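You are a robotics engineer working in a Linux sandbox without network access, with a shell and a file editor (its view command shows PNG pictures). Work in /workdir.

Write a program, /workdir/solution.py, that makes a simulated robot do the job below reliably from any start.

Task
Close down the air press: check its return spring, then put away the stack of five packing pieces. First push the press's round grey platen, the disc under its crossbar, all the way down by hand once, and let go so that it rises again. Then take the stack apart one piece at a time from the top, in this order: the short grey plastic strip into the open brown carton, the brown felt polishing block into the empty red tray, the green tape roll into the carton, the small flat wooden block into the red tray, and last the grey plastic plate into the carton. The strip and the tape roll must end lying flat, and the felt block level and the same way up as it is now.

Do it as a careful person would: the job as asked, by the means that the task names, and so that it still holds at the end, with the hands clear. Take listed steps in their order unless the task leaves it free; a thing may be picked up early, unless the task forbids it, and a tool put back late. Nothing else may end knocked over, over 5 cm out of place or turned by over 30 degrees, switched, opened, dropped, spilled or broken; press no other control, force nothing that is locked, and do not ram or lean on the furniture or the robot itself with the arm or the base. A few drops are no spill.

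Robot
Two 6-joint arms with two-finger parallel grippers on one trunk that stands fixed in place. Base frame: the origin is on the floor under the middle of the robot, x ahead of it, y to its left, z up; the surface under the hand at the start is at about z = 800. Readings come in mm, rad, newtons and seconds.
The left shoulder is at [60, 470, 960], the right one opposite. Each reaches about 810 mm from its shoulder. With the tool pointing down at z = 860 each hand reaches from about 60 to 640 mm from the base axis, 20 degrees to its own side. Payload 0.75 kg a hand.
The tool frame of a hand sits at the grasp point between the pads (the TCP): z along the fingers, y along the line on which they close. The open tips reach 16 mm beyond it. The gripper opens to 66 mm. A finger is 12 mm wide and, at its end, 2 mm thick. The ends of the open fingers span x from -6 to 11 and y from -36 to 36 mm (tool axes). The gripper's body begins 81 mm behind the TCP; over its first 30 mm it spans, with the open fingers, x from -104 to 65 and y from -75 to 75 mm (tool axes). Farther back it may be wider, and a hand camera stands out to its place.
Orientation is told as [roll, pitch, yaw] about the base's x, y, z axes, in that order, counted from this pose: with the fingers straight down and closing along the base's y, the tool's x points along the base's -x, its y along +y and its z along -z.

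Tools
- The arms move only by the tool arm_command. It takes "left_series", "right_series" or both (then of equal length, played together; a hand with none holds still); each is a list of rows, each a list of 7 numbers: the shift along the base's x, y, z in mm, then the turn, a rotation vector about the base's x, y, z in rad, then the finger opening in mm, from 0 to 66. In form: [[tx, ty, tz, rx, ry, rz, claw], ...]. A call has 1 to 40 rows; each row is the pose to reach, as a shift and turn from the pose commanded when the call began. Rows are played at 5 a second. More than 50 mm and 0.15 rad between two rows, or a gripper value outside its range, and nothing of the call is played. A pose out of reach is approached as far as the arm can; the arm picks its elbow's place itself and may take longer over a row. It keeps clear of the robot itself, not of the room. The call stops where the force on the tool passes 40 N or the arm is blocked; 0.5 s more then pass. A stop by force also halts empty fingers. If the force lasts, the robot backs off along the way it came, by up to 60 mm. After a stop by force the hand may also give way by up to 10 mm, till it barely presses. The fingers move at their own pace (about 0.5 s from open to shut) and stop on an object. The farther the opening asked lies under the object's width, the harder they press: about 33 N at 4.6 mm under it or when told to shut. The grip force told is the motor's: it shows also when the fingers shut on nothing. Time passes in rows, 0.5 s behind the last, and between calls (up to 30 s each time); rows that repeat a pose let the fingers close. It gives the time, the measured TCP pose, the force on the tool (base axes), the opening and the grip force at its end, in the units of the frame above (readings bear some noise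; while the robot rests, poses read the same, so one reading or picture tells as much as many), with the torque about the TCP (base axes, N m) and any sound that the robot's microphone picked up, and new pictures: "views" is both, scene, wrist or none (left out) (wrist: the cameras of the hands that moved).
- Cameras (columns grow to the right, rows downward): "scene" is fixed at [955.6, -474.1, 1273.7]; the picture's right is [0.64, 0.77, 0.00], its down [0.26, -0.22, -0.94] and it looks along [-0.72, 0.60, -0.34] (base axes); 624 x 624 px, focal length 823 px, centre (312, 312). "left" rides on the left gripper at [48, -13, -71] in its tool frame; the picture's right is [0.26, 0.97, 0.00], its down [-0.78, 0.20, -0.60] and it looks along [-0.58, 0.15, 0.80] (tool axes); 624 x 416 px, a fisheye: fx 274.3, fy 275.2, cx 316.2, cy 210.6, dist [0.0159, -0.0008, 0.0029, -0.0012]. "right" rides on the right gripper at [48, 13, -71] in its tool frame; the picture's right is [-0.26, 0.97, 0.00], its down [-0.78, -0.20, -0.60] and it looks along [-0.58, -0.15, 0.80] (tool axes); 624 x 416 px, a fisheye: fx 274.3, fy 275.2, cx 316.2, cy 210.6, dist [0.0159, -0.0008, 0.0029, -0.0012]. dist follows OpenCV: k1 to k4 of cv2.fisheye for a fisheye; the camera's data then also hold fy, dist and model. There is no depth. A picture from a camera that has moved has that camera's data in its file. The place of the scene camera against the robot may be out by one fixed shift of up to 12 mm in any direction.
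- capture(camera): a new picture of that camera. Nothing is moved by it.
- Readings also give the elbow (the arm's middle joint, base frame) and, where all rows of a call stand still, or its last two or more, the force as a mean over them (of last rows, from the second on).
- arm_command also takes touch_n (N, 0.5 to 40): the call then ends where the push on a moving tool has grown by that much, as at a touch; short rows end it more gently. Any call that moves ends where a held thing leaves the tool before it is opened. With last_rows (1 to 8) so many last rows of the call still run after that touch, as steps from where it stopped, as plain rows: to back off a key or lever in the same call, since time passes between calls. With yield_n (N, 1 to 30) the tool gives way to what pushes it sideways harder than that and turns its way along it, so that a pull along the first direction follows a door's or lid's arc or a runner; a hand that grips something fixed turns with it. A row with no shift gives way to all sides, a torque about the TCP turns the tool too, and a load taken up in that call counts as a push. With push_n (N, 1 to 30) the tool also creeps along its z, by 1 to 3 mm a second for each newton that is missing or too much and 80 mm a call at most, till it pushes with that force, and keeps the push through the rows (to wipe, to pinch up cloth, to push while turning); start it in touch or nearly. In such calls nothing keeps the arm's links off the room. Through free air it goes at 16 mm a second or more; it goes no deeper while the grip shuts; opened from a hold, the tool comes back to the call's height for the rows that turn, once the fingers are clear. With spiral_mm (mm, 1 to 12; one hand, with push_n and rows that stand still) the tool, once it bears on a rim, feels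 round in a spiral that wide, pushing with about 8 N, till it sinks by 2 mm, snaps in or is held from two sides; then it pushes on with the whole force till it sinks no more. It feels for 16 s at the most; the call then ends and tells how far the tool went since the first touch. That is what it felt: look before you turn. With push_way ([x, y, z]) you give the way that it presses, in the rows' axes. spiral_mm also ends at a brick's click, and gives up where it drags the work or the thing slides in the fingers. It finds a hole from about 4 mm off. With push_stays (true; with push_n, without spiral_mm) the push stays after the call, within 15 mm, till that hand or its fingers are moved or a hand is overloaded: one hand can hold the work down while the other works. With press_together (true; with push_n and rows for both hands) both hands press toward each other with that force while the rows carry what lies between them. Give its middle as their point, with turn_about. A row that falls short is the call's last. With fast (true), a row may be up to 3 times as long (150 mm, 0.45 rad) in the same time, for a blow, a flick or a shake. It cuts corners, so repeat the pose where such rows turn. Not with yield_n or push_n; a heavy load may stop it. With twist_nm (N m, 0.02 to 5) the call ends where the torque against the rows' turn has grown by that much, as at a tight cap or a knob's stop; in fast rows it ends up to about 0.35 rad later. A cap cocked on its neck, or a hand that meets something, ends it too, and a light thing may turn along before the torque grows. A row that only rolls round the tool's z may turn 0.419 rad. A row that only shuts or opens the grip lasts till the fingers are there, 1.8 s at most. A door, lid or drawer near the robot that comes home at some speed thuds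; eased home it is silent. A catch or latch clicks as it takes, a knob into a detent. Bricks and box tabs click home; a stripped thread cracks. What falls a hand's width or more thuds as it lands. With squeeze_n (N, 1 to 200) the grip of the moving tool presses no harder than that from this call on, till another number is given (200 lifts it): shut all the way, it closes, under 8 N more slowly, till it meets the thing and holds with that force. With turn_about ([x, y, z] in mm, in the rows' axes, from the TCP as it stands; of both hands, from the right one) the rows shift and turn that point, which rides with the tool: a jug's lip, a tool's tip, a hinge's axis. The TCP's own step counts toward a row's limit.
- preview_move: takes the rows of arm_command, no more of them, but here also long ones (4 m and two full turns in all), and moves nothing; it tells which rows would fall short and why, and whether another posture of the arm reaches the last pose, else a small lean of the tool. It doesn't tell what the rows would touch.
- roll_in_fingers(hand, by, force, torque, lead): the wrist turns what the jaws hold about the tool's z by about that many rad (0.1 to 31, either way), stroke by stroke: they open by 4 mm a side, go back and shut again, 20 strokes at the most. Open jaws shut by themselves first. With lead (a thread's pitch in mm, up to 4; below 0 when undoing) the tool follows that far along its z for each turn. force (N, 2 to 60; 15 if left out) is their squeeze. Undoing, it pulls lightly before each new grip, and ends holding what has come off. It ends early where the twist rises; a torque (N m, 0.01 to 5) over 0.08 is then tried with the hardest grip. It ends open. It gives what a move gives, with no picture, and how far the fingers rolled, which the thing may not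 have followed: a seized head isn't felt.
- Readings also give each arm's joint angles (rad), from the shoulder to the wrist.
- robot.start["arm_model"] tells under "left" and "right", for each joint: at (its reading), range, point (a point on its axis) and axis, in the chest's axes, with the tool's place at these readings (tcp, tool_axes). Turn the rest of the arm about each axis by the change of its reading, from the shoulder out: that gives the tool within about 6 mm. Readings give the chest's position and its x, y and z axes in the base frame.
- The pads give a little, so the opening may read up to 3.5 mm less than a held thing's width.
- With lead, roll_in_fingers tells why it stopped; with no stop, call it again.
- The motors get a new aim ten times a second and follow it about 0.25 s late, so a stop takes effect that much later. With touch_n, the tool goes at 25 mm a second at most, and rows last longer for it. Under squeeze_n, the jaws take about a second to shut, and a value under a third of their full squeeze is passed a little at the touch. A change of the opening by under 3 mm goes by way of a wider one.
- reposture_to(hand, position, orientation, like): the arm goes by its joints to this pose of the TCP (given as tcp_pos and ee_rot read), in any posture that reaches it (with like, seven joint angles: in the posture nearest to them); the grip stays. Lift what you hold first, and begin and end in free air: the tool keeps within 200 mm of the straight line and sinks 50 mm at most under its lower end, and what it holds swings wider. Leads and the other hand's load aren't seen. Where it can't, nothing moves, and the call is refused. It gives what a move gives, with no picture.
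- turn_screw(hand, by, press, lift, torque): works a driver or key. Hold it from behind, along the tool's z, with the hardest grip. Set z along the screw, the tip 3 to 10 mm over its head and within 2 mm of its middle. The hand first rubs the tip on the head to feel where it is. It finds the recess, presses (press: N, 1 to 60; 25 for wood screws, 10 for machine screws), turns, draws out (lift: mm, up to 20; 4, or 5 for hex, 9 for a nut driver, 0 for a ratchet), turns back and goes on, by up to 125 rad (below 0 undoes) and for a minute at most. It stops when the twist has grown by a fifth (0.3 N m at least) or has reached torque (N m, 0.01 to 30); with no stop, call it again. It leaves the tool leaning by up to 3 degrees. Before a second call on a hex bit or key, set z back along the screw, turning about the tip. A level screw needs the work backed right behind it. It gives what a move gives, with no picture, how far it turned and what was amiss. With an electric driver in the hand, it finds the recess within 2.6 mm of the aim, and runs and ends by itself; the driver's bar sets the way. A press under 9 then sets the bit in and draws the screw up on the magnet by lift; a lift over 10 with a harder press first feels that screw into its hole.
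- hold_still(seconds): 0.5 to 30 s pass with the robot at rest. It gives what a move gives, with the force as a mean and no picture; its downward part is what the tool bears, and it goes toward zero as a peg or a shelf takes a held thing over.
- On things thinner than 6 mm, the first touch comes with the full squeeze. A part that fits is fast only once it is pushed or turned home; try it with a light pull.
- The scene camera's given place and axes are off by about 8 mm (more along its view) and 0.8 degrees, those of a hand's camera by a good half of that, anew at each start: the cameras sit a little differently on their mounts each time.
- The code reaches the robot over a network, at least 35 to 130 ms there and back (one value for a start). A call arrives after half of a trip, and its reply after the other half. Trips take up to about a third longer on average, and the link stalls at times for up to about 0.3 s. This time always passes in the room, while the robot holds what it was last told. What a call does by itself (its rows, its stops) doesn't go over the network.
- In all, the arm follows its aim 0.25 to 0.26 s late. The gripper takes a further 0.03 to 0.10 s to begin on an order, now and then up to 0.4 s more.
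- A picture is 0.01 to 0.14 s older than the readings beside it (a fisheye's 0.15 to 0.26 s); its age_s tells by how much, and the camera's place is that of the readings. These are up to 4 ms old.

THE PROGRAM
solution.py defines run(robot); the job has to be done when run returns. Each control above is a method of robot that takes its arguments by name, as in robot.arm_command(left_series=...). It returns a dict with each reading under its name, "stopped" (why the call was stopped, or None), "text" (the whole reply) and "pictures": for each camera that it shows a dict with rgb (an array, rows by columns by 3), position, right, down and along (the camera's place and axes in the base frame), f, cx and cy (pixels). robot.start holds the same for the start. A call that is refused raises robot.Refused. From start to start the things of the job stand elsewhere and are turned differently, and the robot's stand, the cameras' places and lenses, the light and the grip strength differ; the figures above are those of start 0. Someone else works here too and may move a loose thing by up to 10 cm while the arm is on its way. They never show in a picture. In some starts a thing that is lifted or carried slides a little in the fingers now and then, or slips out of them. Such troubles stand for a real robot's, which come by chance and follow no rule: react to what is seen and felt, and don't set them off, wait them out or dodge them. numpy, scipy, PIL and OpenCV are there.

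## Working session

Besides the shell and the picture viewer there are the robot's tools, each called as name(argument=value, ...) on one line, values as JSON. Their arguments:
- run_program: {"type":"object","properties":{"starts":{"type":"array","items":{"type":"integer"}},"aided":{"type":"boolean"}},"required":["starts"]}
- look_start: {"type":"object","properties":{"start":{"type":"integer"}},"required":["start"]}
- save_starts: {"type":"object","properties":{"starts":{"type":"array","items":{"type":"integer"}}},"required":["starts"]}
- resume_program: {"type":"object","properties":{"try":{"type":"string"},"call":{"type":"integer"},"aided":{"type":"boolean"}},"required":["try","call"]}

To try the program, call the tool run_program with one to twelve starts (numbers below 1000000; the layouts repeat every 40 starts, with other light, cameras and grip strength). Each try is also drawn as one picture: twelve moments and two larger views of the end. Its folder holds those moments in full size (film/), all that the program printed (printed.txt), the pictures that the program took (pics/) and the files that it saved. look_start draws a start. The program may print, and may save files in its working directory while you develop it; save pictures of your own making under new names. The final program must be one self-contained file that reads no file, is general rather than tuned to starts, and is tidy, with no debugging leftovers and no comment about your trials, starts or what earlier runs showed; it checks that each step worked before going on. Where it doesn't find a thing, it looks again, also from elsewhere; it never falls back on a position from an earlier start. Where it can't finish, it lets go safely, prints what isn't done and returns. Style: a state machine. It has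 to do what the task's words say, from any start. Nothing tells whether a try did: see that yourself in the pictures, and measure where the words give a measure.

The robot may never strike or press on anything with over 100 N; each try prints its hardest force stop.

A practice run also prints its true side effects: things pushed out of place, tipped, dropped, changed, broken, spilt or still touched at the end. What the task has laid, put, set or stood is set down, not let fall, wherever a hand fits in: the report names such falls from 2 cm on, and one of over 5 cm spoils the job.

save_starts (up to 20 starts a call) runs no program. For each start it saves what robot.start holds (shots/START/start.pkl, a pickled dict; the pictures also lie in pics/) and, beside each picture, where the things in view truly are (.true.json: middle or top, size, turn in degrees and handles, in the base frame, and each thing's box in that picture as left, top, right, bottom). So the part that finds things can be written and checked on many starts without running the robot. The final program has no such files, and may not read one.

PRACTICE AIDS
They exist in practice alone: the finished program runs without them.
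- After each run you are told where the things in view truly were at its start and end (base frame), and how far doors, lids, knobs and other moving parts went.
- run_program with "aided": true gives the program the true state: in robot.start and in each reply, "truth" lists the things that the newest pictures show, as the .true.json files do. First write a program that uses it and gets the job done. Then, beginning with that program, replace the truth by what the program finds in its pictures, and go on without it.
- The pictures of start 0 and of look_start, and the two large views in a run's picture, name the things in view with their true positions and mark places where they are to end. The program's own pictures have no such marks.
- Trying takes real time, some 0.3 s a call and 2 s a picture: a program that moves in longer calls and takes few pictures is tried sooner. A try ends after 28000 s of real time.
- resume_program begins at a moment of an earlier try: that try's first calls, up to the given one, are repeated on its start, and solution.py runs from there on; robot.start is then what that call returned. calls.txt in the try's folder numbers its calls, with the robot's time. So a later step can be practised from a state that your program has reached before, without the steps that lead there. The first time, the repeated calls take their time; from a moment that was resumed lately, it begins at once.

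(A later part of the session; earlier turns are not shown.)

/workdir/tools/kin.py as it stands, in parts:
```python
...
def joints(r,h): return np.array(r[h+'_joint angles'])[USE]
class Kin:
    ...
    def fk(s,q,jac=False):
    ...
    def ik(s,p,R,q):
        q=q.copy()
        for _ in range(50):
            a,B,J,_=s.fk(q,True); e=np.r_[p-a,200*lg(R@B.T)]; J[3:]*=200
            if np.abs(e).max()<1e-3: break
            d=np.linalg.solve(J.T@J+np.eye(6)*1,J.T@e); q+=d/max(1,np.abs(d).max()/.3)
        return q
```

```bash
cd /workdir; python3 - <<'E'
import pickle,numpy as np,cv2
L=pickle.load(open('runs/003_start0/log.pkl','rb'))
T=[]
for i in [2,3,4,7,9,10,11,12,16,23,25,26]:
    t=L[i]['pictures']['right']['rgb'].copy(); cv2.putText(t,str(i),(5,25),0,.8,(255,255,0),2);T.append(t)
cv2.imwrite('tmp/a.png',np.vstack([np.hstack(T[i:i+3]) for i in range(0,12,3)])[...,::-1])
E
```

```text
(no output)
```

View /workdir/tmp/a.png

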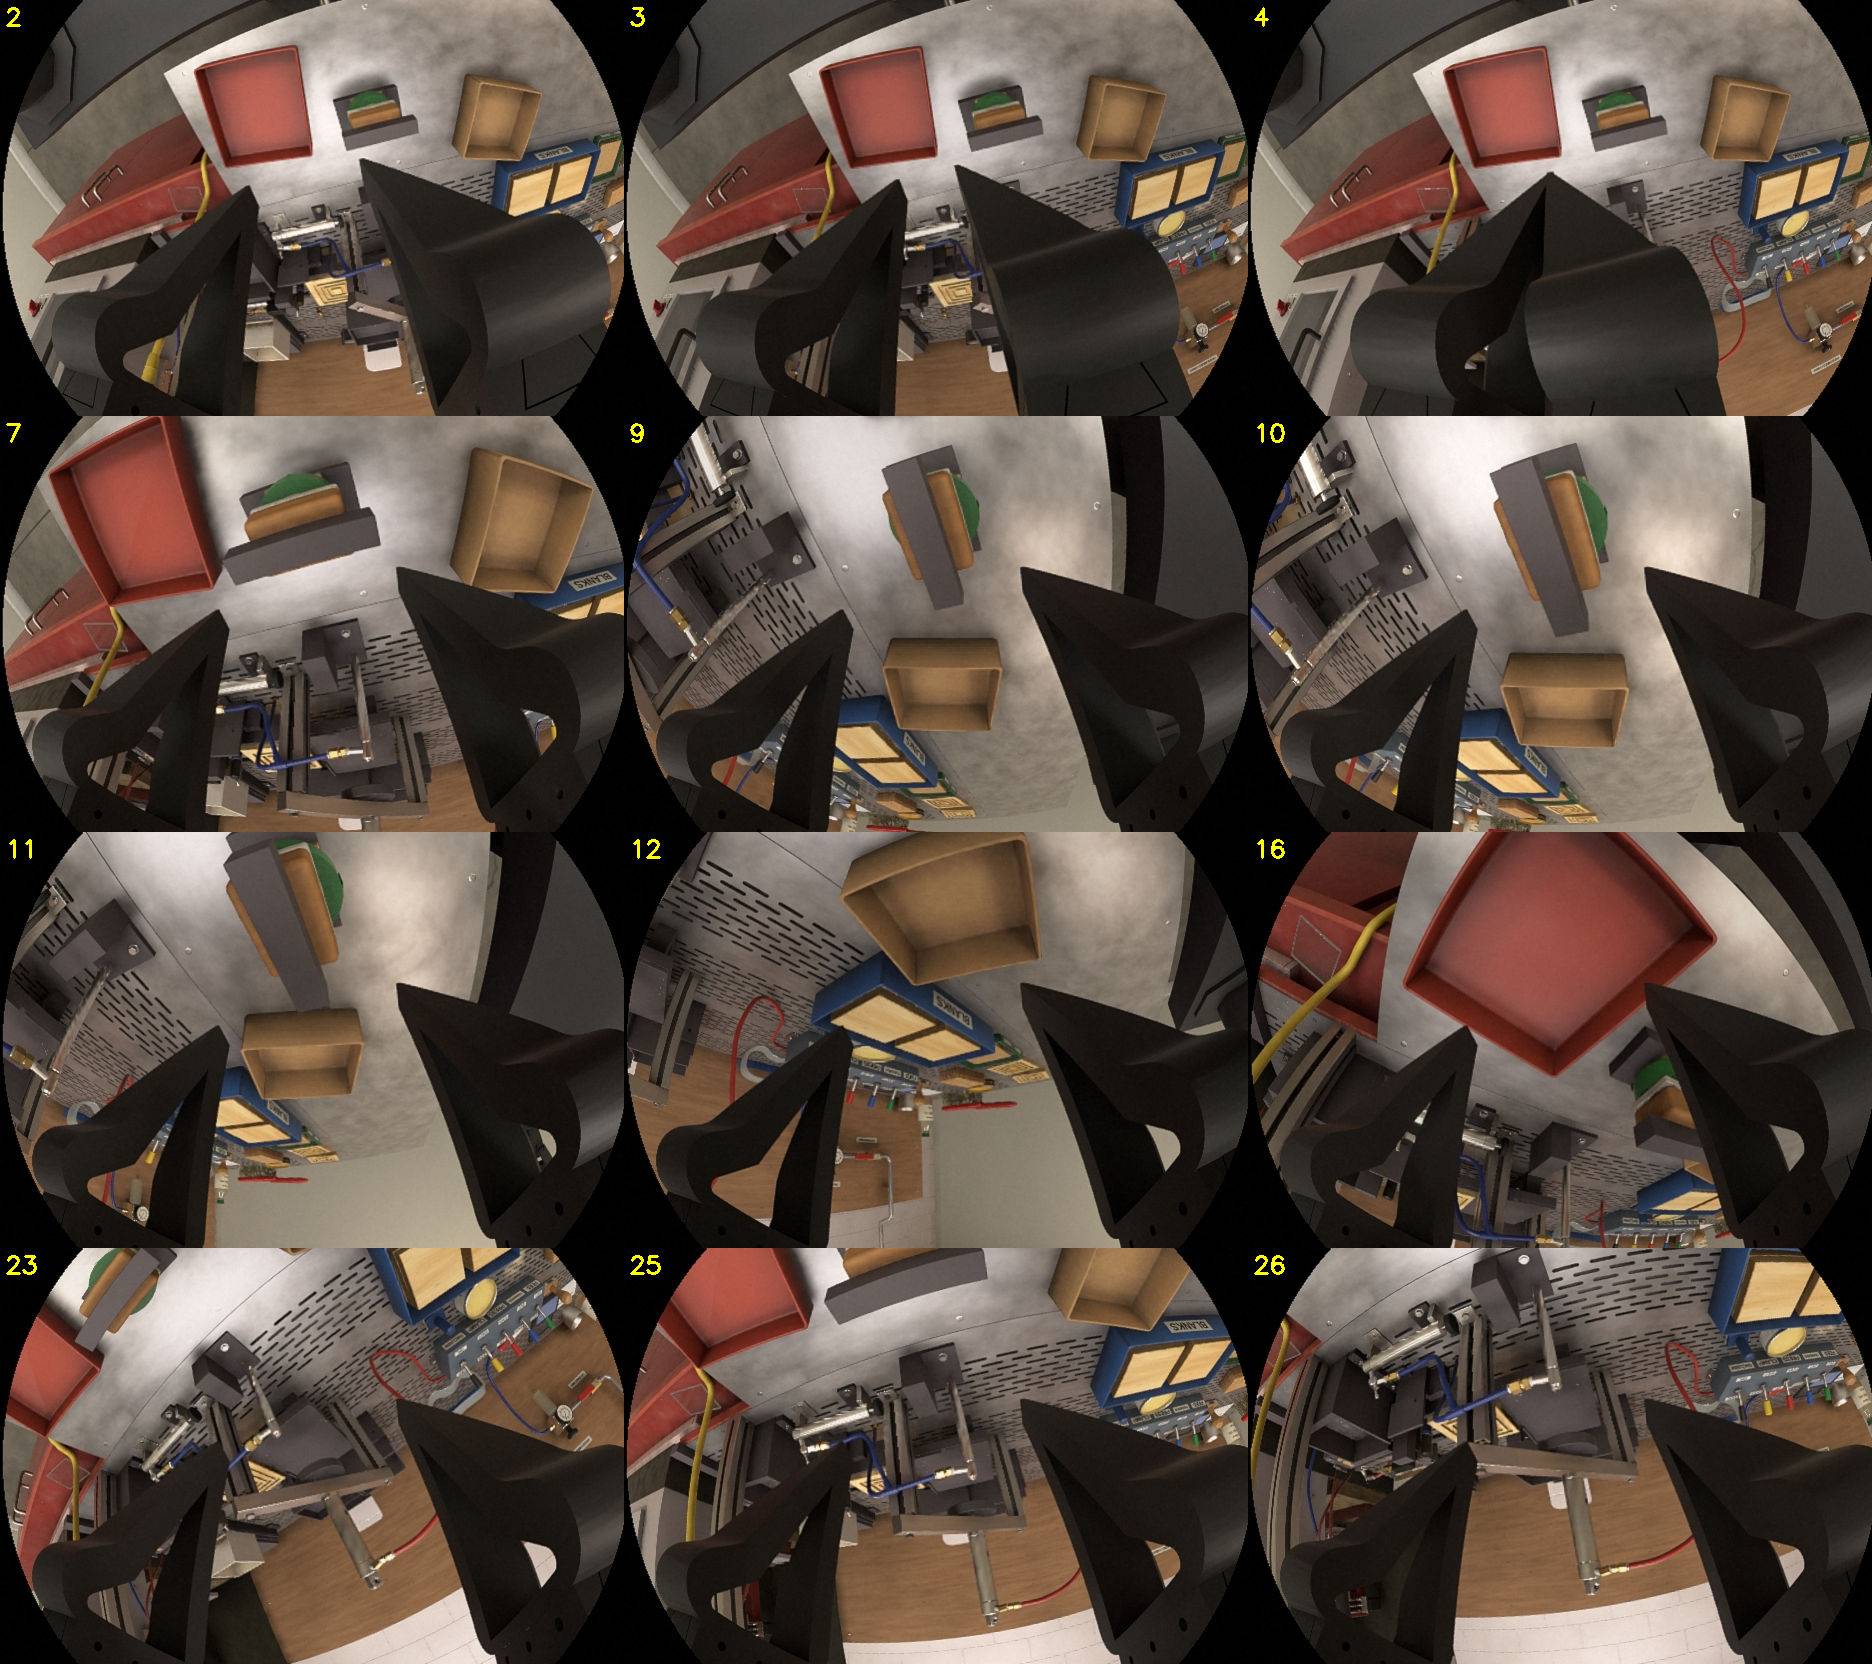

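```bash
cd /workdir; python3 - <<'E'
import sys; sys.path.insert(0,'tools')
from kin import *; import pickle
np.set_printoptions(precision=1,suppress=True,linewidth=200)
L=pickle.load(open('runs/003_start0/log.pkl','rb'))
K={h:Kin(L[0],h) for h in('left','right')}
prev={h:joints(L[0],h) for h in K}
for i,r in enumerate(L[1:],1):
    h=r['hand'];q=joints(r,h);p,R=pose(r,h);a,B,J,_=K[h].fk(q,True)
    if 20<=i<=28: continue
    p0,Rs=pose(L[0],h); q0=joints(L[0],h)
    dp=K[h].fk(q0-np.array([0,.005,.007,0,0,0]))[0]-p0
    qc=K[h].ik(r['cmd'][0]+dp,r['cmd'][1]@Rs.T@R0,q); J[:3]/=1000
    q=K[h].ik(p,R,q)
    tau=J.T@np.r_[r[h+'_mean force'],r[h+'_ft_torque']]
    print(i,h[0],'q',np.round(q,2).tolist(),'move',np.round(1000*(qc-prev[h])).astype(int),'err mrad',np.round(1000*(q-qc)).astype(int),'tau',np.round(tau[:3],2).tolist()); prev[h]=qc
E
cat > solution.py <<'E'
import numpy as np, pickle, time
from scipy.spatial.transform import Rotation as Rot
R0=np.diag([-1.,1,-1])
LOG=[]
def keep(tag,r):
    d=dict(r); d['tag']=tag; LOG.append(d); return r
def pose(r,h): return np.array(r[h+'_tcp_pos']),Rot.from_euler('xyz',r[h+'_ee_rot']).as_matrix()@R0
def ori(yaw,tilt=0,head=0):
    y,t,h=np.radians([yaw,tilt,head])
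    return Rot.from_rotvec(t*np.array([np.sin(h),-np.cos(h),0])).as_matrix()@Rot.from_rotvec([0,0,y]).as_matrix()@R0
def run(robot):
    keep('start',robot.start)
    cmd={h:(pose(robot.start,h)[0]+[0,0,4],R0) for h in('left','right')}
    def go(h,p,R,g=66,views=None,tag='go',hold=2,**k):
        p0,Ra=cmd[h]; d=np.array(p)-p0; w=Rot.from_matrix(R@Ra.T).as_rotvec()
        n=int(max(1,np.ceil(np.linalg.norm(d)/30),np.ceil(np.linalg.norm(w)/.12)))
        rows=[list(d*i/n)+list(w*i/n)+[g] for i in list(range(1,n+1))+[n]*hold]
        if views: k['views']=views
        r=robot.arm_command(**{h+'_series':rows},**k); cmd[h]=(np.array(p,float),R)
        r['cmd']=cmd[h]; r['hand']=h; keep(tag,r)
        if r['stopped'] or 'reach' in r['text']: print(p,r['text'])
        return r
    try:
        go('left',[280,380,1100],ori(0))
        c=np.array([360,-80,1000.]);R=ori(90)
        go('right',c,R)
        for i in range(3): go('right',c,R,tag='rest')
        for ax in (2,0,1):
            for d in [-3,-6,-9,-12,-15,-18,-21,-24,-21,-18,-15,-12,-9,-6,-3,0,3,6,9,6,3,0]:
                go('right',c+np.eye(3)[ax]*d,R,tag='step%d'%ax,hold=0)
        for p,o in [([400,-80,1060],(0,10,0)),([520,-80,1060],(0,25,0)),([580,-60,1030],(-20,35,0)),([590,-30,1000],(-45,40,0)),([540,0,1010],(-30,40,10)),([520,-30,1020],(60,30,30)),([560,-90,1060],(60,30,30)),([560,-170,1060],(40,30,30)),([500,-170,1040],(20,20,30)),([440,-100,980],(0,30,0)),([440,0,960],(-20,30,10))]:
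            go('right',p,ori(*o),views='both',tag='press')
    finally:
        pickle.dump(LOG,open('log.pkl','wb'))
E
```

```text
1 l q [0.37, -0.38, 1.82, 0.01, 1.71, 0.37] move [-656 -564  619    4  -79 -656] err mrad [-15  13  -6   3   7 -12] tau [0.09, -0.12, -4.49]
2 r q [1.05, 0.28, 1.05, -0.0, 1.81, 1.05] move [  2 -16  11  -2 -20   3] err mrad [-1 16  7 -1 -1 -3] tau [-0.09, -1.58, -4.94]
3 r q [1.05, 0.28, 1.05, 0.0, 1.82, 1.05] move [0 0 0 0 0 0] err mrad [-1 16  5  1  2 -3] tau [0.01, 0.68, 0.06]
4 r q [1.05, 0.28, 1.05, -0.0, 1.82, 1.05] move [0 0 0 0 0 0] err mrad [ 0 17  4  0  4 -2] tau [-0.03, 0.26, -0.98]
5 r q [0.99, 0.48, 0.9, 0.0, 1.76, 0.99] move [ -64  224 -163    1  -61  -64] err mrad [  2 -10  17   0   5   1] tau [0.35, 3.04, 6.79]
6 r q [0.86, 0.49, 1.1, -0.0, 1.57, 0.85] move [-131  -31  218    2 -187 -131] err mrad [-1 25  0 -3  5 -3] tau [0.05, -1.57, -5.97]
7 r q [0.97, 0.65, 0.93, 0.0, 1.56, 0.96] move [ 115  195 -197   -1    2  115] err mrad [-4 -9 24  0 -6 -7] tau [-0.04, 3.05, 7.0]
8 r q [0.97, 0.66, 0.91, 0.02, 1.58, 0.18] move [  -3    4   -7    8    7 -789] err mrad [-2 -3 15  9  3 -3] tau [0.32, 3.28, 7.28]
9 r q [0.97, 0.67, 0.9, 0.02, 1.6, -0.6] move [  -1    9  -16    3   15 -786] err mrad [-3 -1 12  8  6  1] tau [-0.09, -0.06, 1.63]
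10 r q [0.97, 0.66, 0.99, 0.02, 1.49, -0.6] move [  0   4  92   0 -97  -1] err mrad [-2 -9 14  9  1  1] tau [-0.3, -3.15, -2.88]
11 r q [0.88, 0.48, 1.31, 0.26, 1.14, -0.77] move [ -81 -228  330  242 -363 -160] err mrad [-4 37  2  6 14 -3] tau [-0.64, -0.45, -6.01]
12 r q [1.02, 0.83, 0.71, 0.04, 1.1, -0.21] move [ 140  401 -655 -231  -12  561] err mrad [ -6 -19  59  14 -19 -11] tau [-0.11, 3.83, 7.19]
13 r q [0.98, 0.53, 1.05, 0.02, 1.62, -1.37] move [  -41  -359   412   -15   484 -1168] err mrad [ -2  46 -13   8  18   3] tau [-0.26, -1.45, -6.87]
14 r q [0.86, 0.22, 1.5, -0.0, 1.48, -2.28] move [-130 -293  445  -10 -149 -915] err mrad [ 0 31 -6  1 22  2] tau [0.17, -0.51, -5.78]
15 r q [0.87, 0.18, 1.72, 0.02, 1.28, -0.72] move [  15  -37  222   14 -195 1582] err mrad [ -5  26  -5  10  18 -11] tau [-0.05, -0.37, -5.37]
16 r q [0.87, 0.2, 1.83, 0.02, 1.11, 0.07] move [   1   57  100   -2 -166  786] err mrad [ -6 -16   5  10  14 -13] tau [-0.01, -2.38, -2.48]
17 r q [0.85, -0.19, 1.98, 0.01, 1.36, 0.31] move [ -18 -425  160   -3  263  247] err mrad [ -8  24 -13   6   7 -16] tau [0.09, -0.43, -4.94]
18 r q [1.04, 0.23, 1.46, -0.01, 1.45, 1.82] move [ 185  457 -556  -16  100 1496] err mrad [ -3 -19  29  -3  -5  -2] tau [-0.24, 1.66, 5.79]
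19 r q [1.03, 0.59, 0.9, -0.02, 1.67, 2.41] move [ -14  349 -554   -3  211  595] err mrad [ 3 -8 16 -7  4 -6] tau [0.23, 3.02, 6.77]
29 l q [0.93, 0.34, 1.14, 0.01, 1.66, 0.94] move [ 556  742 -700   -6  -43  556] err mrad [-6 -8 19  5  0 -4] tau [-0.07, 2.13, 5.93]
30 l q [0.74, 0.35, 1.4, 0.0, 1.37, 0.74] move [-202   22  268    2 -289 -202] err mrad [ -1 -14  15   1  -4  -2] tau [0.32, -2.73, -2.84]
31 l q [0.73, 0.39, 1.45, 0.01, 1.3, -0.05] move [  -3   27   60    7  -82 -791] err mrad [-1 -9  5  5  5  1] tau [0.12, -2.72, -2.61]
32 l q [0.85, 0.47, 1.09, 0.02, 1.59, -0.72] move [ 118   78 -362    1  291 -665] err mrad [-4  0  7  7  8  2] tau [-0.09, 2.24, 6.42]
33 l q [0.97, 0.71, 0.86, 0.17, 1.39, -0.62] move [ 124  232 -241  149 -208  108] err mrad [-8  1 12  8 16 -7] tau [0.79, 3.26, 7.29]
34 l q [0.94, 0.64, 1.17, 0.31, 1.04, -0.75] move [ -36 -103  323  148 -343 -136] err mrad [-2 40  1  7 12 -8] tau [-1.1, -0.34, -6.12]
35 l q [0.98, 0.53, 1.08, 0.02, 1.61, -1.37] move [  44 -116 -104 -300  566 -626] err mrad [-3 39  9  8 15  4] tau [-0.24, 3.28, 1.4]
36 l q [1.04, 0.44, 1.2, -0.01, 1.53, 1.56] move [  59  -78  125  -14  -64 2939] err mrad [-2 29 10  0 -1 -5] tau [-0.29, -1.25, -6.66]
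37 l q [0.83, 0.03, 1.42, 0.01, 1.71, 0.31] move [ -203  -397   221    13   176 -1250] err mrad [-6 23  4  6 -2 -6] tau [0.21, -0.3, -5.03]
```

run_program(starts=[20], aided=true)

```text
start 20: the program ran to its end; ended at 88 s after 82 calls; force stops 0; side effects: none; picture: runs/004_start20/film.png
truly, at the start (base frame, mm): press platen middle [651.0, -93.0, 946.0], slid to -0.0 (shut 0.0, open 70.0); short grey plastic strip middle [360.0, -80.0, 882.0], turned -90.0 degrees; coaster carton middle [420.0, 44.0, 822.0], turned -80.0 degrees; felt polishing block middle [360.0, -80.0, 858.0], turned -90.0 degrees; red parts tray middle [320.0, -218.0, 816.0], turned -86.0 degrees; insulating tape middle [360.0, -80.0, 832.0], turned -90.0 degrees; wooden packing piece middle [360.0, -80.0, 819.0], turned -90.0 degrees; grey plastic plate middle [360.0, -80.0, 807.0], turned -90.0 degrees; clamp pad middle [527.0, -184.0, 830.0], slid to -0.0 (shut 0.0, open 30.0); pine blank middle [572.0, 197.0, 834.0], turned -88.0 degrees; pine blank middle [571.0, 197.0, 822.0], turned -88.0 degrees; pine blank middle [572.0, 197.0, 810.0], turned -90.0 degrees; black suction head middle [653.0, -345.0, 885.0], turned -90.0 degrees; grooved pine coaster middle [669.0, -215.0, 864.0], turned -90.0 degrees; fittings drawer middle [356.0, -7.0, 675.0], slid to 0.0 (shut 0.0, open 340.0)
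truly, at the end (base frame, mm): press platen middle [651.0, -93.0, 946.0], slid to -0.0 (shut 0.0, open 70.0); short grey plastic strip middle [360.0, -80.0, 882.0], turned -90.0 degrees; coaster carton middle [420.0, 44.0, 822.0], turned -80.0 degrees; felt polishing block middle [360.0, -80.0, 858.0], turned -90.0 degrees; red parts tray middle [320.0, -218.0, 816.0], turned -86.0 degrees; insulating tape middle [360.0, -80.0, 832.0], turned -90.0 degrees; wooden packing piece middle [360.0, -80.0, 819.0], turned -90.0 degrees; grey plastic plate middle [360.0, -80.0, 807.0], turned -90.0 degrees; clamp pad middle [527.0, -184.0, 830.0], slid to -0.0 (shut 0.0, open 30.0); fittings drawer middle [356.0, -7.0, 675.0], slid to 0.0 (shut 0.0, open 340.0); pine blank middle [572.0, 197.0, 834.0], turned -88.0 degrees; pine blank middle [571.0, 197.0, 822.0], turned -88.0 degrees; pine blank middle [572.0, 197.0, 810.0], turned -90.0 degrees; grooved pine coaster middle [669.0, -215.0, 864.0], turned -90.0 degrees; blue parts box middle [570.0, 255.0, 822.0], turned -90.0 degrees; pine blank middle [569.0, 312.0, 834.0], turned -89.0 degrees
truly, parts that move: press platen slides from 0 (shut) to 70 (open) mm: -0 at the start, -0 to -0 on the way, -0 at the end; clamp pad slides from 0 (shut) to 30 (open) mm: -0 at the start, -0 to -0 on the way, -0 at the end; fittings drawer slides from 0 (shut) to 340 (open) mm: 0 at the start, 0 to 0 on the way, 0 at the end; transfer pusher slides from 0 (shut) to 122 (open) mm: -0 at the start, -0 to -0 on the way, -0 at the end
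[520, -80, 1060] time: 70.7
left_tcp_pos: [279.6, 380.7, 1101.9]
left_ee_rot: [-0.003, 0.009, 0.003]
left_ft_force: [2.0, -0.3, -0.1]
left_ft_torque: [0.0, 0.0, 0.01]
left_grip_width: 66.0
left_finger_force: 0.1
left_joint angles: [0.38, -0.389, 0.0, 1.82, 0.007, 1.717, 0.384]
left_elbow: [6.1, 492.0, 1260.0]
right_tcp_pos: [508.9, -78.1, 1055.4]
right_ee_rot: [0.003, -0.412, 0.009]
right_ft_force: [-12.5, -14.0, -5.4]
right_ft_torque: [0.26, -0.12, 0.1]
right_grip_width: 66.0
right_finger_force: 0.1
right_joint angles: [0.813, 0.846, 0.0, 0.298, -0.293, 1.695, 0.723]
right_elbow: [241.0, -278.1, 1113.7]
right hand out of reach, approached as far as the arm can: row 4 (row 4: the arm is stretched; short by 8.0 mm and 0.017 rad)
right joints allow a turn about the tool's z of: [2.269, -3.665]
chest position: [0.0, -0.0, 959.9]
chest axes: [[1.0, 0.0, 0.0], [0.0, 1.0, 0.0], [0.0, 0.0, 1.0]]
[580, -60, 1030] time: 71.7
left_tcp_pos: [279.6, 380.7, 1101.9]
left_ee_rot: [-0.003, 0.009, 0.003]
left_ft_force: [1.5, -1.1, 0.3]
left_ft_torque: [0.01, 0.02, 0.06]
left_grip_width: 66.0
left_finger_force: 0.1
left_joint angles: [0.38, -0.389, 0.0, 1.82, 0.007, 1.717, 0.384]
left_elbow: [6.1, 492.0, 1260.0]
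right_tcp_pos: [524.1, -73.2, 1041.6]
right_ee_rot: [0.042, -0.451, -0.082]
right_ft_force: [0.6, 1.9, 1.6]
right_ft_torque: [-0.16, 0.34, -0.05]
right_grip_width: 66.0
right_finger_force: 0.2
right_joint angles: [0.81, 0.916, 0.0, 0.222, -0.319, 1.672, 0.796]
right_elbow: [248.9, -271.9, 1094.9]
right hand out of reach, approached as far as the arm can: row 2 (row 2: the arm is stretched; short by 18.0 mm and 0.105 rad)
right joints allow a turn about the tool's z of: [2.269, -3.84]
chest position: [0.0, -0.0, 959.9]
chest axes: [[1.0, 0.0, 0.0], [0.0, 1.0, 0.0], [0.0, 0.0, 1.0]]
```

```bash
cd /workdir; python3 - <<'E'
import sys; sys.path.insert(0,'tools')
from kin import *; import pickle,cv2
np.set_printoptions(precision=1,suppress=True,linewidth=200)
L=pickle.load(open('runs/004_start20/log.pkl','rb'))
K={h:Kin(L[0],h) for h in('left','right')}
prev={h:joints(L[0],h) for h in K}
c=np.array([360,-80,1000.])
for i,r in enumerate(L[1:],1):
    h=r['hand'];q=joints(r,h);p,R=pose(r,h);a,B,J,_=K[h].fk(q,True)
    if r['tag']=='press': continue
    qc=K[h].ik(*r['cmd'],q); J[:3]/=1000
    q=K[h].ik(p,R,q)
    tau=J.T@np.r_[r[h+'_ft_force'],r[h+'_ft_torque']]
    if i<50: print(i,r['time'],r['cmd'][0]-c,p-c,np.round(1000*(q-qc)).astype(int),tau[:3],r[h+'_ft_force']); prev[h]=qc
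T=[]
for i,r in enumerate(L):
    if r['tag']=='press':
        t=r['pictures']['right']['rgb'].copy(); cv2.putText(t,str(i),(5,25),0,.8,(255,255,0),2);T.append(t)
T.append(T[-1])
cv2.imwrite('tmp/a.png',np.vstack([np.hstack(T[i:i+3]) for i in range(0,12,3)])[...,::-1])
E
```

```text
1 3.2 [-80. 460. 100.] [-77.1 459.2 100.6] [ -5  17 -15   4   9  -2] [ 0.2  0.  -4.3] [11.9, -5.9, 6.1]
2 7.0 [0. 0. 0.] [-2.  -5.1 -3.8] [-6 -8 26  7 -1 -1] [-0.2  1.9  6.1] [-12.7, -17.0, -4.6]
3 8.3 [0. 0. 0.] [-1.9 -4.8 -3.7] [-6 -7 23  7  0 -1] [-0.1  1.5  5.4] [-11.7, -15.5, -3.7]
4 9.5 [0. 0. 0.] [-1.7 -4.7 -3.5] [-7 -7 23  8 -1 -2] [-0.4  1.2  4.8] [-10.1, -14.3, -3.2]
5 10.7 [0. 0. 0.] [-1.6 -4.5 -3.4] [-6 -7 23  7 -2 -1] [-0.   1.3  4.6] [-10.0, -12.9, -3.1]
6 11.5 [ 0.  0. -3.] [-0.9 -2.6 -3.5] [-5 -4  8  7  4 -1] [-0.6 -1.6 -0.3] [-0.3, -2.3, 3.9]
7 12.4 [ 0.  0. -6.] [-0.1 -1.5 -4.9] [-5 -4  3  8  2 -1] [-0.1 -2.9 -2.6] [2.8, 3.2, 7.1]
8 13.2 [ 0.  0. -9.] [-0.5 -1.8 -8.7] [-4 -5  7  7  1 -1] [-0.5 -2.8 -2.9] [4.3, 4.0, 7.0]
9 14.0 [  0.   0. -12.] [ -0.8  -1.8 -12.4] [-4 -3  7  7  2 -1] [-0.1 -3.1 -3.1] [3.7, 4.6, 7.5]
10 14.8 [  0.   0. -15.] [ -0.4  -1.4 -14.1] [-4 -3  3  7  3 -1] [-0.3 -3.4 -3. ] [3.5, 3.6, 8.0]
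11 15.6 [  0.   0. -18.] [  0.1  -1.2 -17.2] [-5 -3  2  8  2 -2] [-0.2 -3.4 -2.9] [3.0, 3.1, 7.8]
12 16.5 [  0.   0. -21.] [ -0.1  -1.1 -20.7] [-4 -2  2  7  3 -1] [-0.1 -3.3 -2.4] [1.7, 1.9, 7.7]
13 17.3 [  0.   0. -24.] [ -0.2  -1.2 -23.8] [-5 -1  1  8  4 -1] [ 0.  -2.3 -1.8] [1.2, 1.8, 5.6]
14 18.1 [  0.   0. -21.] [ -0.4  -1.3 -24. ] [-4  0 10  7 -4 -1] [0.  0.4 3.1] [-7.9, -10.1, -2.1]
15 18.9 [  0.   0. -18.] [ -1.4  -2.6 -23.7] [-4  0 19  8 -7 -1] [-0.3  2.7  6.7] [-13.5, -18.2, -7.1]
16 19.7 [  0.   0. -15.] [ -1.8  -3.  -22.9] [-4  1 24  7 -9  0] [-0.2  2.9  6.3] [-12.2, -16.5, -7.5]
17 20.6 [  0.   0. -12.] [ -1.2  -2.5 -17.5] [-4  1 16  7 -3  0] [0.2 2.6 6.6] [-14.2, -17.8, -7.2]
18 21.4 [ 0.  0. -9.] [ -1.5  -2.7 -15.2] [-4  2 17  7 -3  0] [0.2 2.6 6.2] [-13.4, -16.4, -7.1]
19 22.2 [ 0.  0. -6.] [ -1.3  -2.2 -12.2] [-3  2 18  7 -6  0] [0.  2.7 6. ] [-12.2, -15.7, -7.4]
20 23.0 [ 0.  0. -3.] [ -1.5  -2.5 -10.6] [-4  2 21  7 -7 -2] [-0.4  2.4  6.4] [-13.1, -18.3, -7.2]
21 23.8 [0. 0. 0.] [-1.5 -2.6 -7.5] [-4  4 18  8 -3 -2] [-0.3  3.2  6.3] [-11.5, -16.1, -8.7]
22 24.7 [0. 0. 3.] [-1.9 -2.6 -5.1] [-3  3 22  8 -6 -1] [-0.3  2.5  5.8] [-11.5, -16.0, -7.4]
23 25.5 [0. 0. 6.] [-1.8 -2.6 -2.2] [-3  3 23  8 -6 -1] [-0.2  2.7  5.8] [-11.7, -15.8, -7.8]
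24 26.4 [0. 0. 9.] [-2.  -2.6  0.9] [-3  2 24  8 -6 -1] [-0.7  3.3  6.4] [-11.4, -17.1, -9.2]
25 27.2 [0. 0. 6.] [-1.9 -2.5  1. ] [-3  3 12  8  5 -1] [0.3 0.1 1.3] [-3.6, -3.6, 0.1]
26 28.0 [0. 0. 3.] [-1.5 -2.   0.7] [-3  4  2  7 11 -3] [0.3 0.4 2.8] [-7.3, -8.2, -1.1]
27 28.9 [0. 0. 0.] [-0.7 -1.4 -1.7] [-3  3  1  6  8 -3] [ 0.4 -3.2 -3.5] [4.0, 6.6, 7.8]
28 29.7 [-3.  0.  0.] [-1.5 -1.8 -5.5] [-8 12 -1  7  6 -6] [-0.6 -2.2 -3.7] [7.8, 8.1, 6.1]
29 30.5 [-6.  0.  0.] [-4.  -1.2 -7.5] [-8 19 -6  8  8 -6] [-0.  -2.9 -4.7] [8.6, 11.0, 7.6]
30 31.3 [-9.  0.  0.] [ -7.2  -1.3 -11.1] [-8 26 -5  8  9 -7] [-0.7 -2.2 -5.4] [12.4, 14.0, 6.3]
31 32.1 [-12.   0.   0.] [-10.2  -1.3 -15. ] [-8 33 -4  8  9 -8] [-0.8 -1.3 -5.7] [14.8, 16.9, 4.6]
32 33.0 [-15.   0.   0.] [-13.1  -1.1 -18.9] [-8 42 -4  8 10 -8] [-0.4 -1.2 -6.9] [17.2, 21.8, 4.5]
33 33.8 [-18.   0.   0.] [-16.7  -0.2 -19.5] [-6 45 -7  8 11 -5] [-0.3 -1.4 -7.1] [16.9, 22.2, 4.9]
34 34.6 [-21.   0.   0.] [-19.3  -0.4 -20.4] [-6 43 -1  7  4 -4] [-0.3 -1.5 -7. ] [16.3, 21.4, 5.1]
35 35.5 [-24.   0.   0.] [-22.5  -0.5 -20.1] [-6 42  0  8  4 -4] [-0.7 -1.  -6.7] [16.7, 20.8, 4.1]
36 36.3 [-21.   0.   0.] [-22.6  -0.8 -19.8] [-1 34 12  8  0  1] [ 0.5  2.  -0.3] [2.9, 5.8, -4.1]
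37 37.1 [-18.   0.   0.] [-20.2  -1.2 -18.5] [-1 28 17  8 -3  1] [0.7 3.1 3.8] [-6.4, -6.2, -7.7]
38 37.9 [-15.   0.   0.] [-16.3  -1.3 -12.5] [-3 20 10  8  2 -1] [0.4 3.8 5.2] [-8.6, -10.2, -9.4]
39 38.8 [-12.   0.   0.] [-15.2  -1.1 -10.9] [ 1 13 16  8 -1  3] [0.4 2.8 5.4] [-10.5, -12.9, -7.7]
40 39.6 [-9.  0.  0.] [-11.9  -1.4  -6.7] [ 0  4 15  7 -1  0] [0.4 3.  6.5] [-13.2, -16.3, -8.5]
41 40.4 [-6.  0.  0.] [-9.4 -2.2 -4.4] [-1 -3 20  9 -1 -1] [0.2 2.9 7.1] [-14.7, -18.9, -8.6]
42 41.2 [-3.  0.  0.] [-6.1 -2.2 -4.4] [-1 -3 20  7 -3  1] [0.6 2.4 7. ] [-16.2, -19.2, -7.4]
43 42.0 [0. 0. 0.] [-2.8 -1.3 -4.3] [ 0  0 14  7  0  2] [0.3 2.9 7.1] [-15.3, -19.0, -8.6]
44 42.9 [3. 0. 0.] [ 0.6 -1.4 -3.3] [-1  0 12  8  1  1] [0.5 2.3 6.8] [-16.3, -19.4, -7.3]
45 43.7 [6. 0. 0.] [ 4.1 -1.1 -3.6] [-1  3  7  7  4  1] [0.4 3.  7.2] [-16.2, -19.4, -8.8]
46 44.5 [9. 0. 0.] [ 6.7 -2.1 -5. ] [-2  0 17  8 -1 -2] [0.7 3.  7.2] [-16.8, -19.0, -8.5]
47 45.3 [6. 0. 0.] [ 6.8 -2.  -4.9] [-7  8  2  8  5 -7] [-0.  -0.6  0.5] [-2.5, -3.2, 0.9]
48 46.2 [3. 0. 0.] [ 4.3 -1.6 -7.4] [-7 16 -2  8  7 -6] [-0.7 -2.5 -4.5] [9.9, 10.3, 6.9]
49 47.0 [0. 0. 0.] [ 2.  -0.8 -8.8] [ -7  24 -10   7  12  -5] [-0.5 -2.1 -4.8] [11.0, 12.5, 5.8]
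```

View /workdir/tmp/a.png

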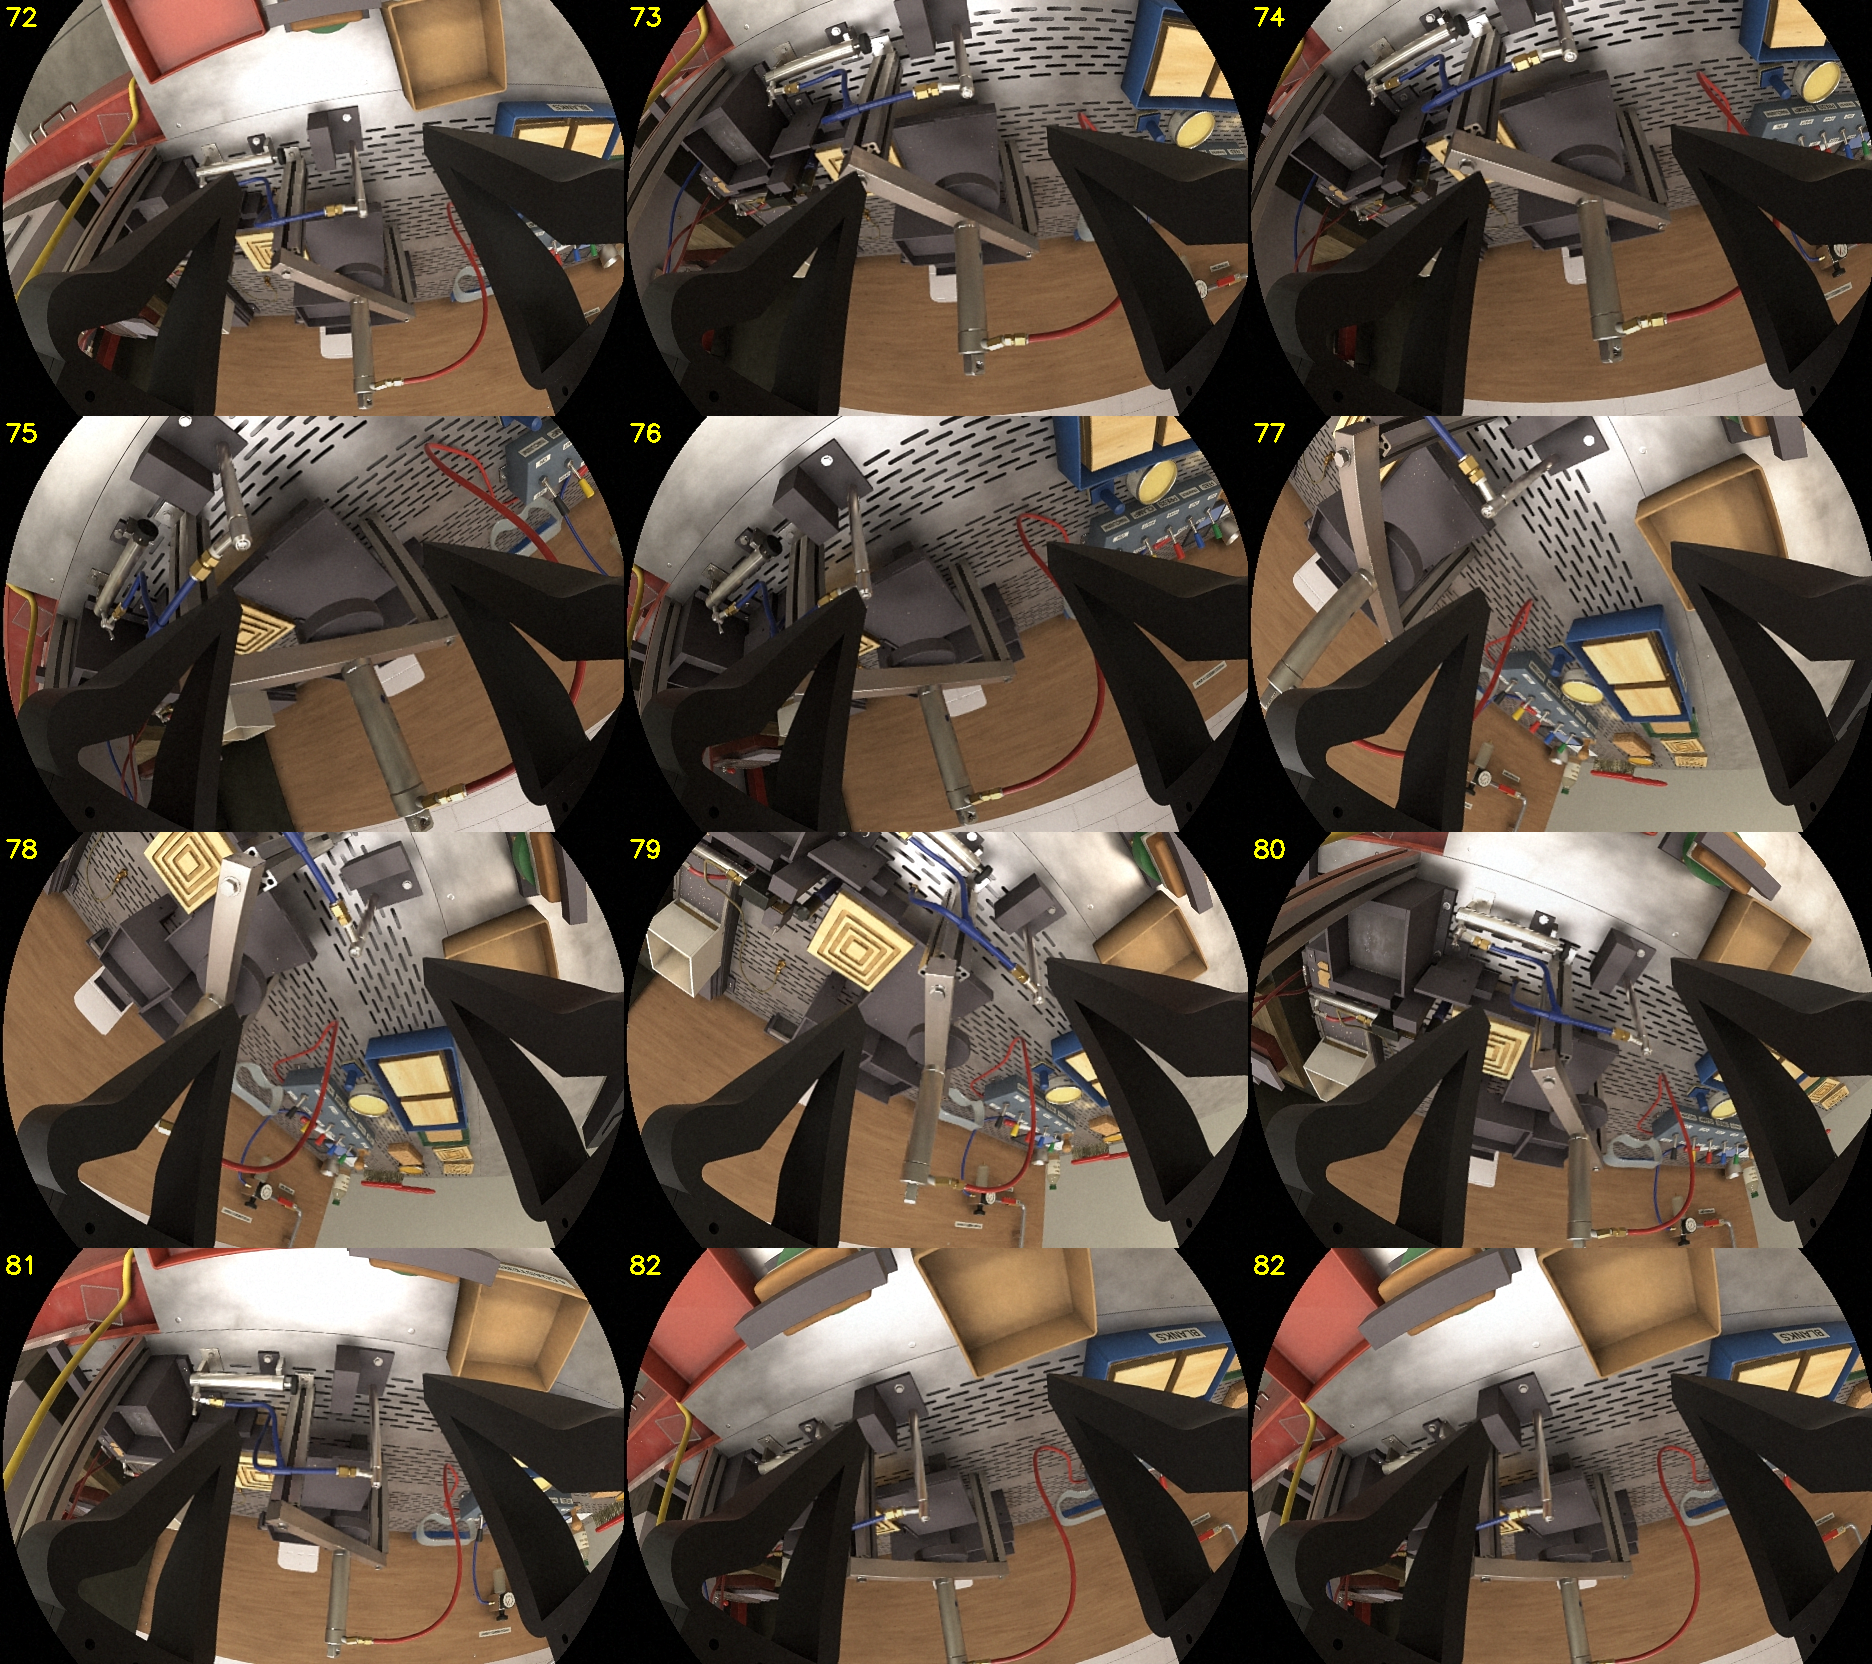

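```bash
cd /workdir; python3 - <<'E'
import pickle,numpy as np,cv2
L=pickle.load(open('runs/003_start0/log.pkl','rb'))
def crop(im,x0,y0,w,h,k): return cv2.resize(im[y0:y0+h,x0:x0+w],None,fx=k,fy=k,interpolation=cv2.INTER_CUBIC)
g=lambda t:(255*(t/255.)**0.6).astype(np.uint8)
a=crop(L[16]['pictures']['right']['rgb'],150,0,320,260,3)
b=crop(L[31]['pictures']['left']['rgb'],170,0,320,260,3)
c=g(crop(L[2]['pictures']['scene']['rgb'],60,0,240,240,4))
d=g(crop(L[10]['pictures']['scene']['rgb'],120,40,320,320,3))
cv2.imwrite('tmp/a.png',np.vstack([np.hstack([a,b]),np.hstack([c,d])])[...,::-1])
E
```

```text
(no output)
```

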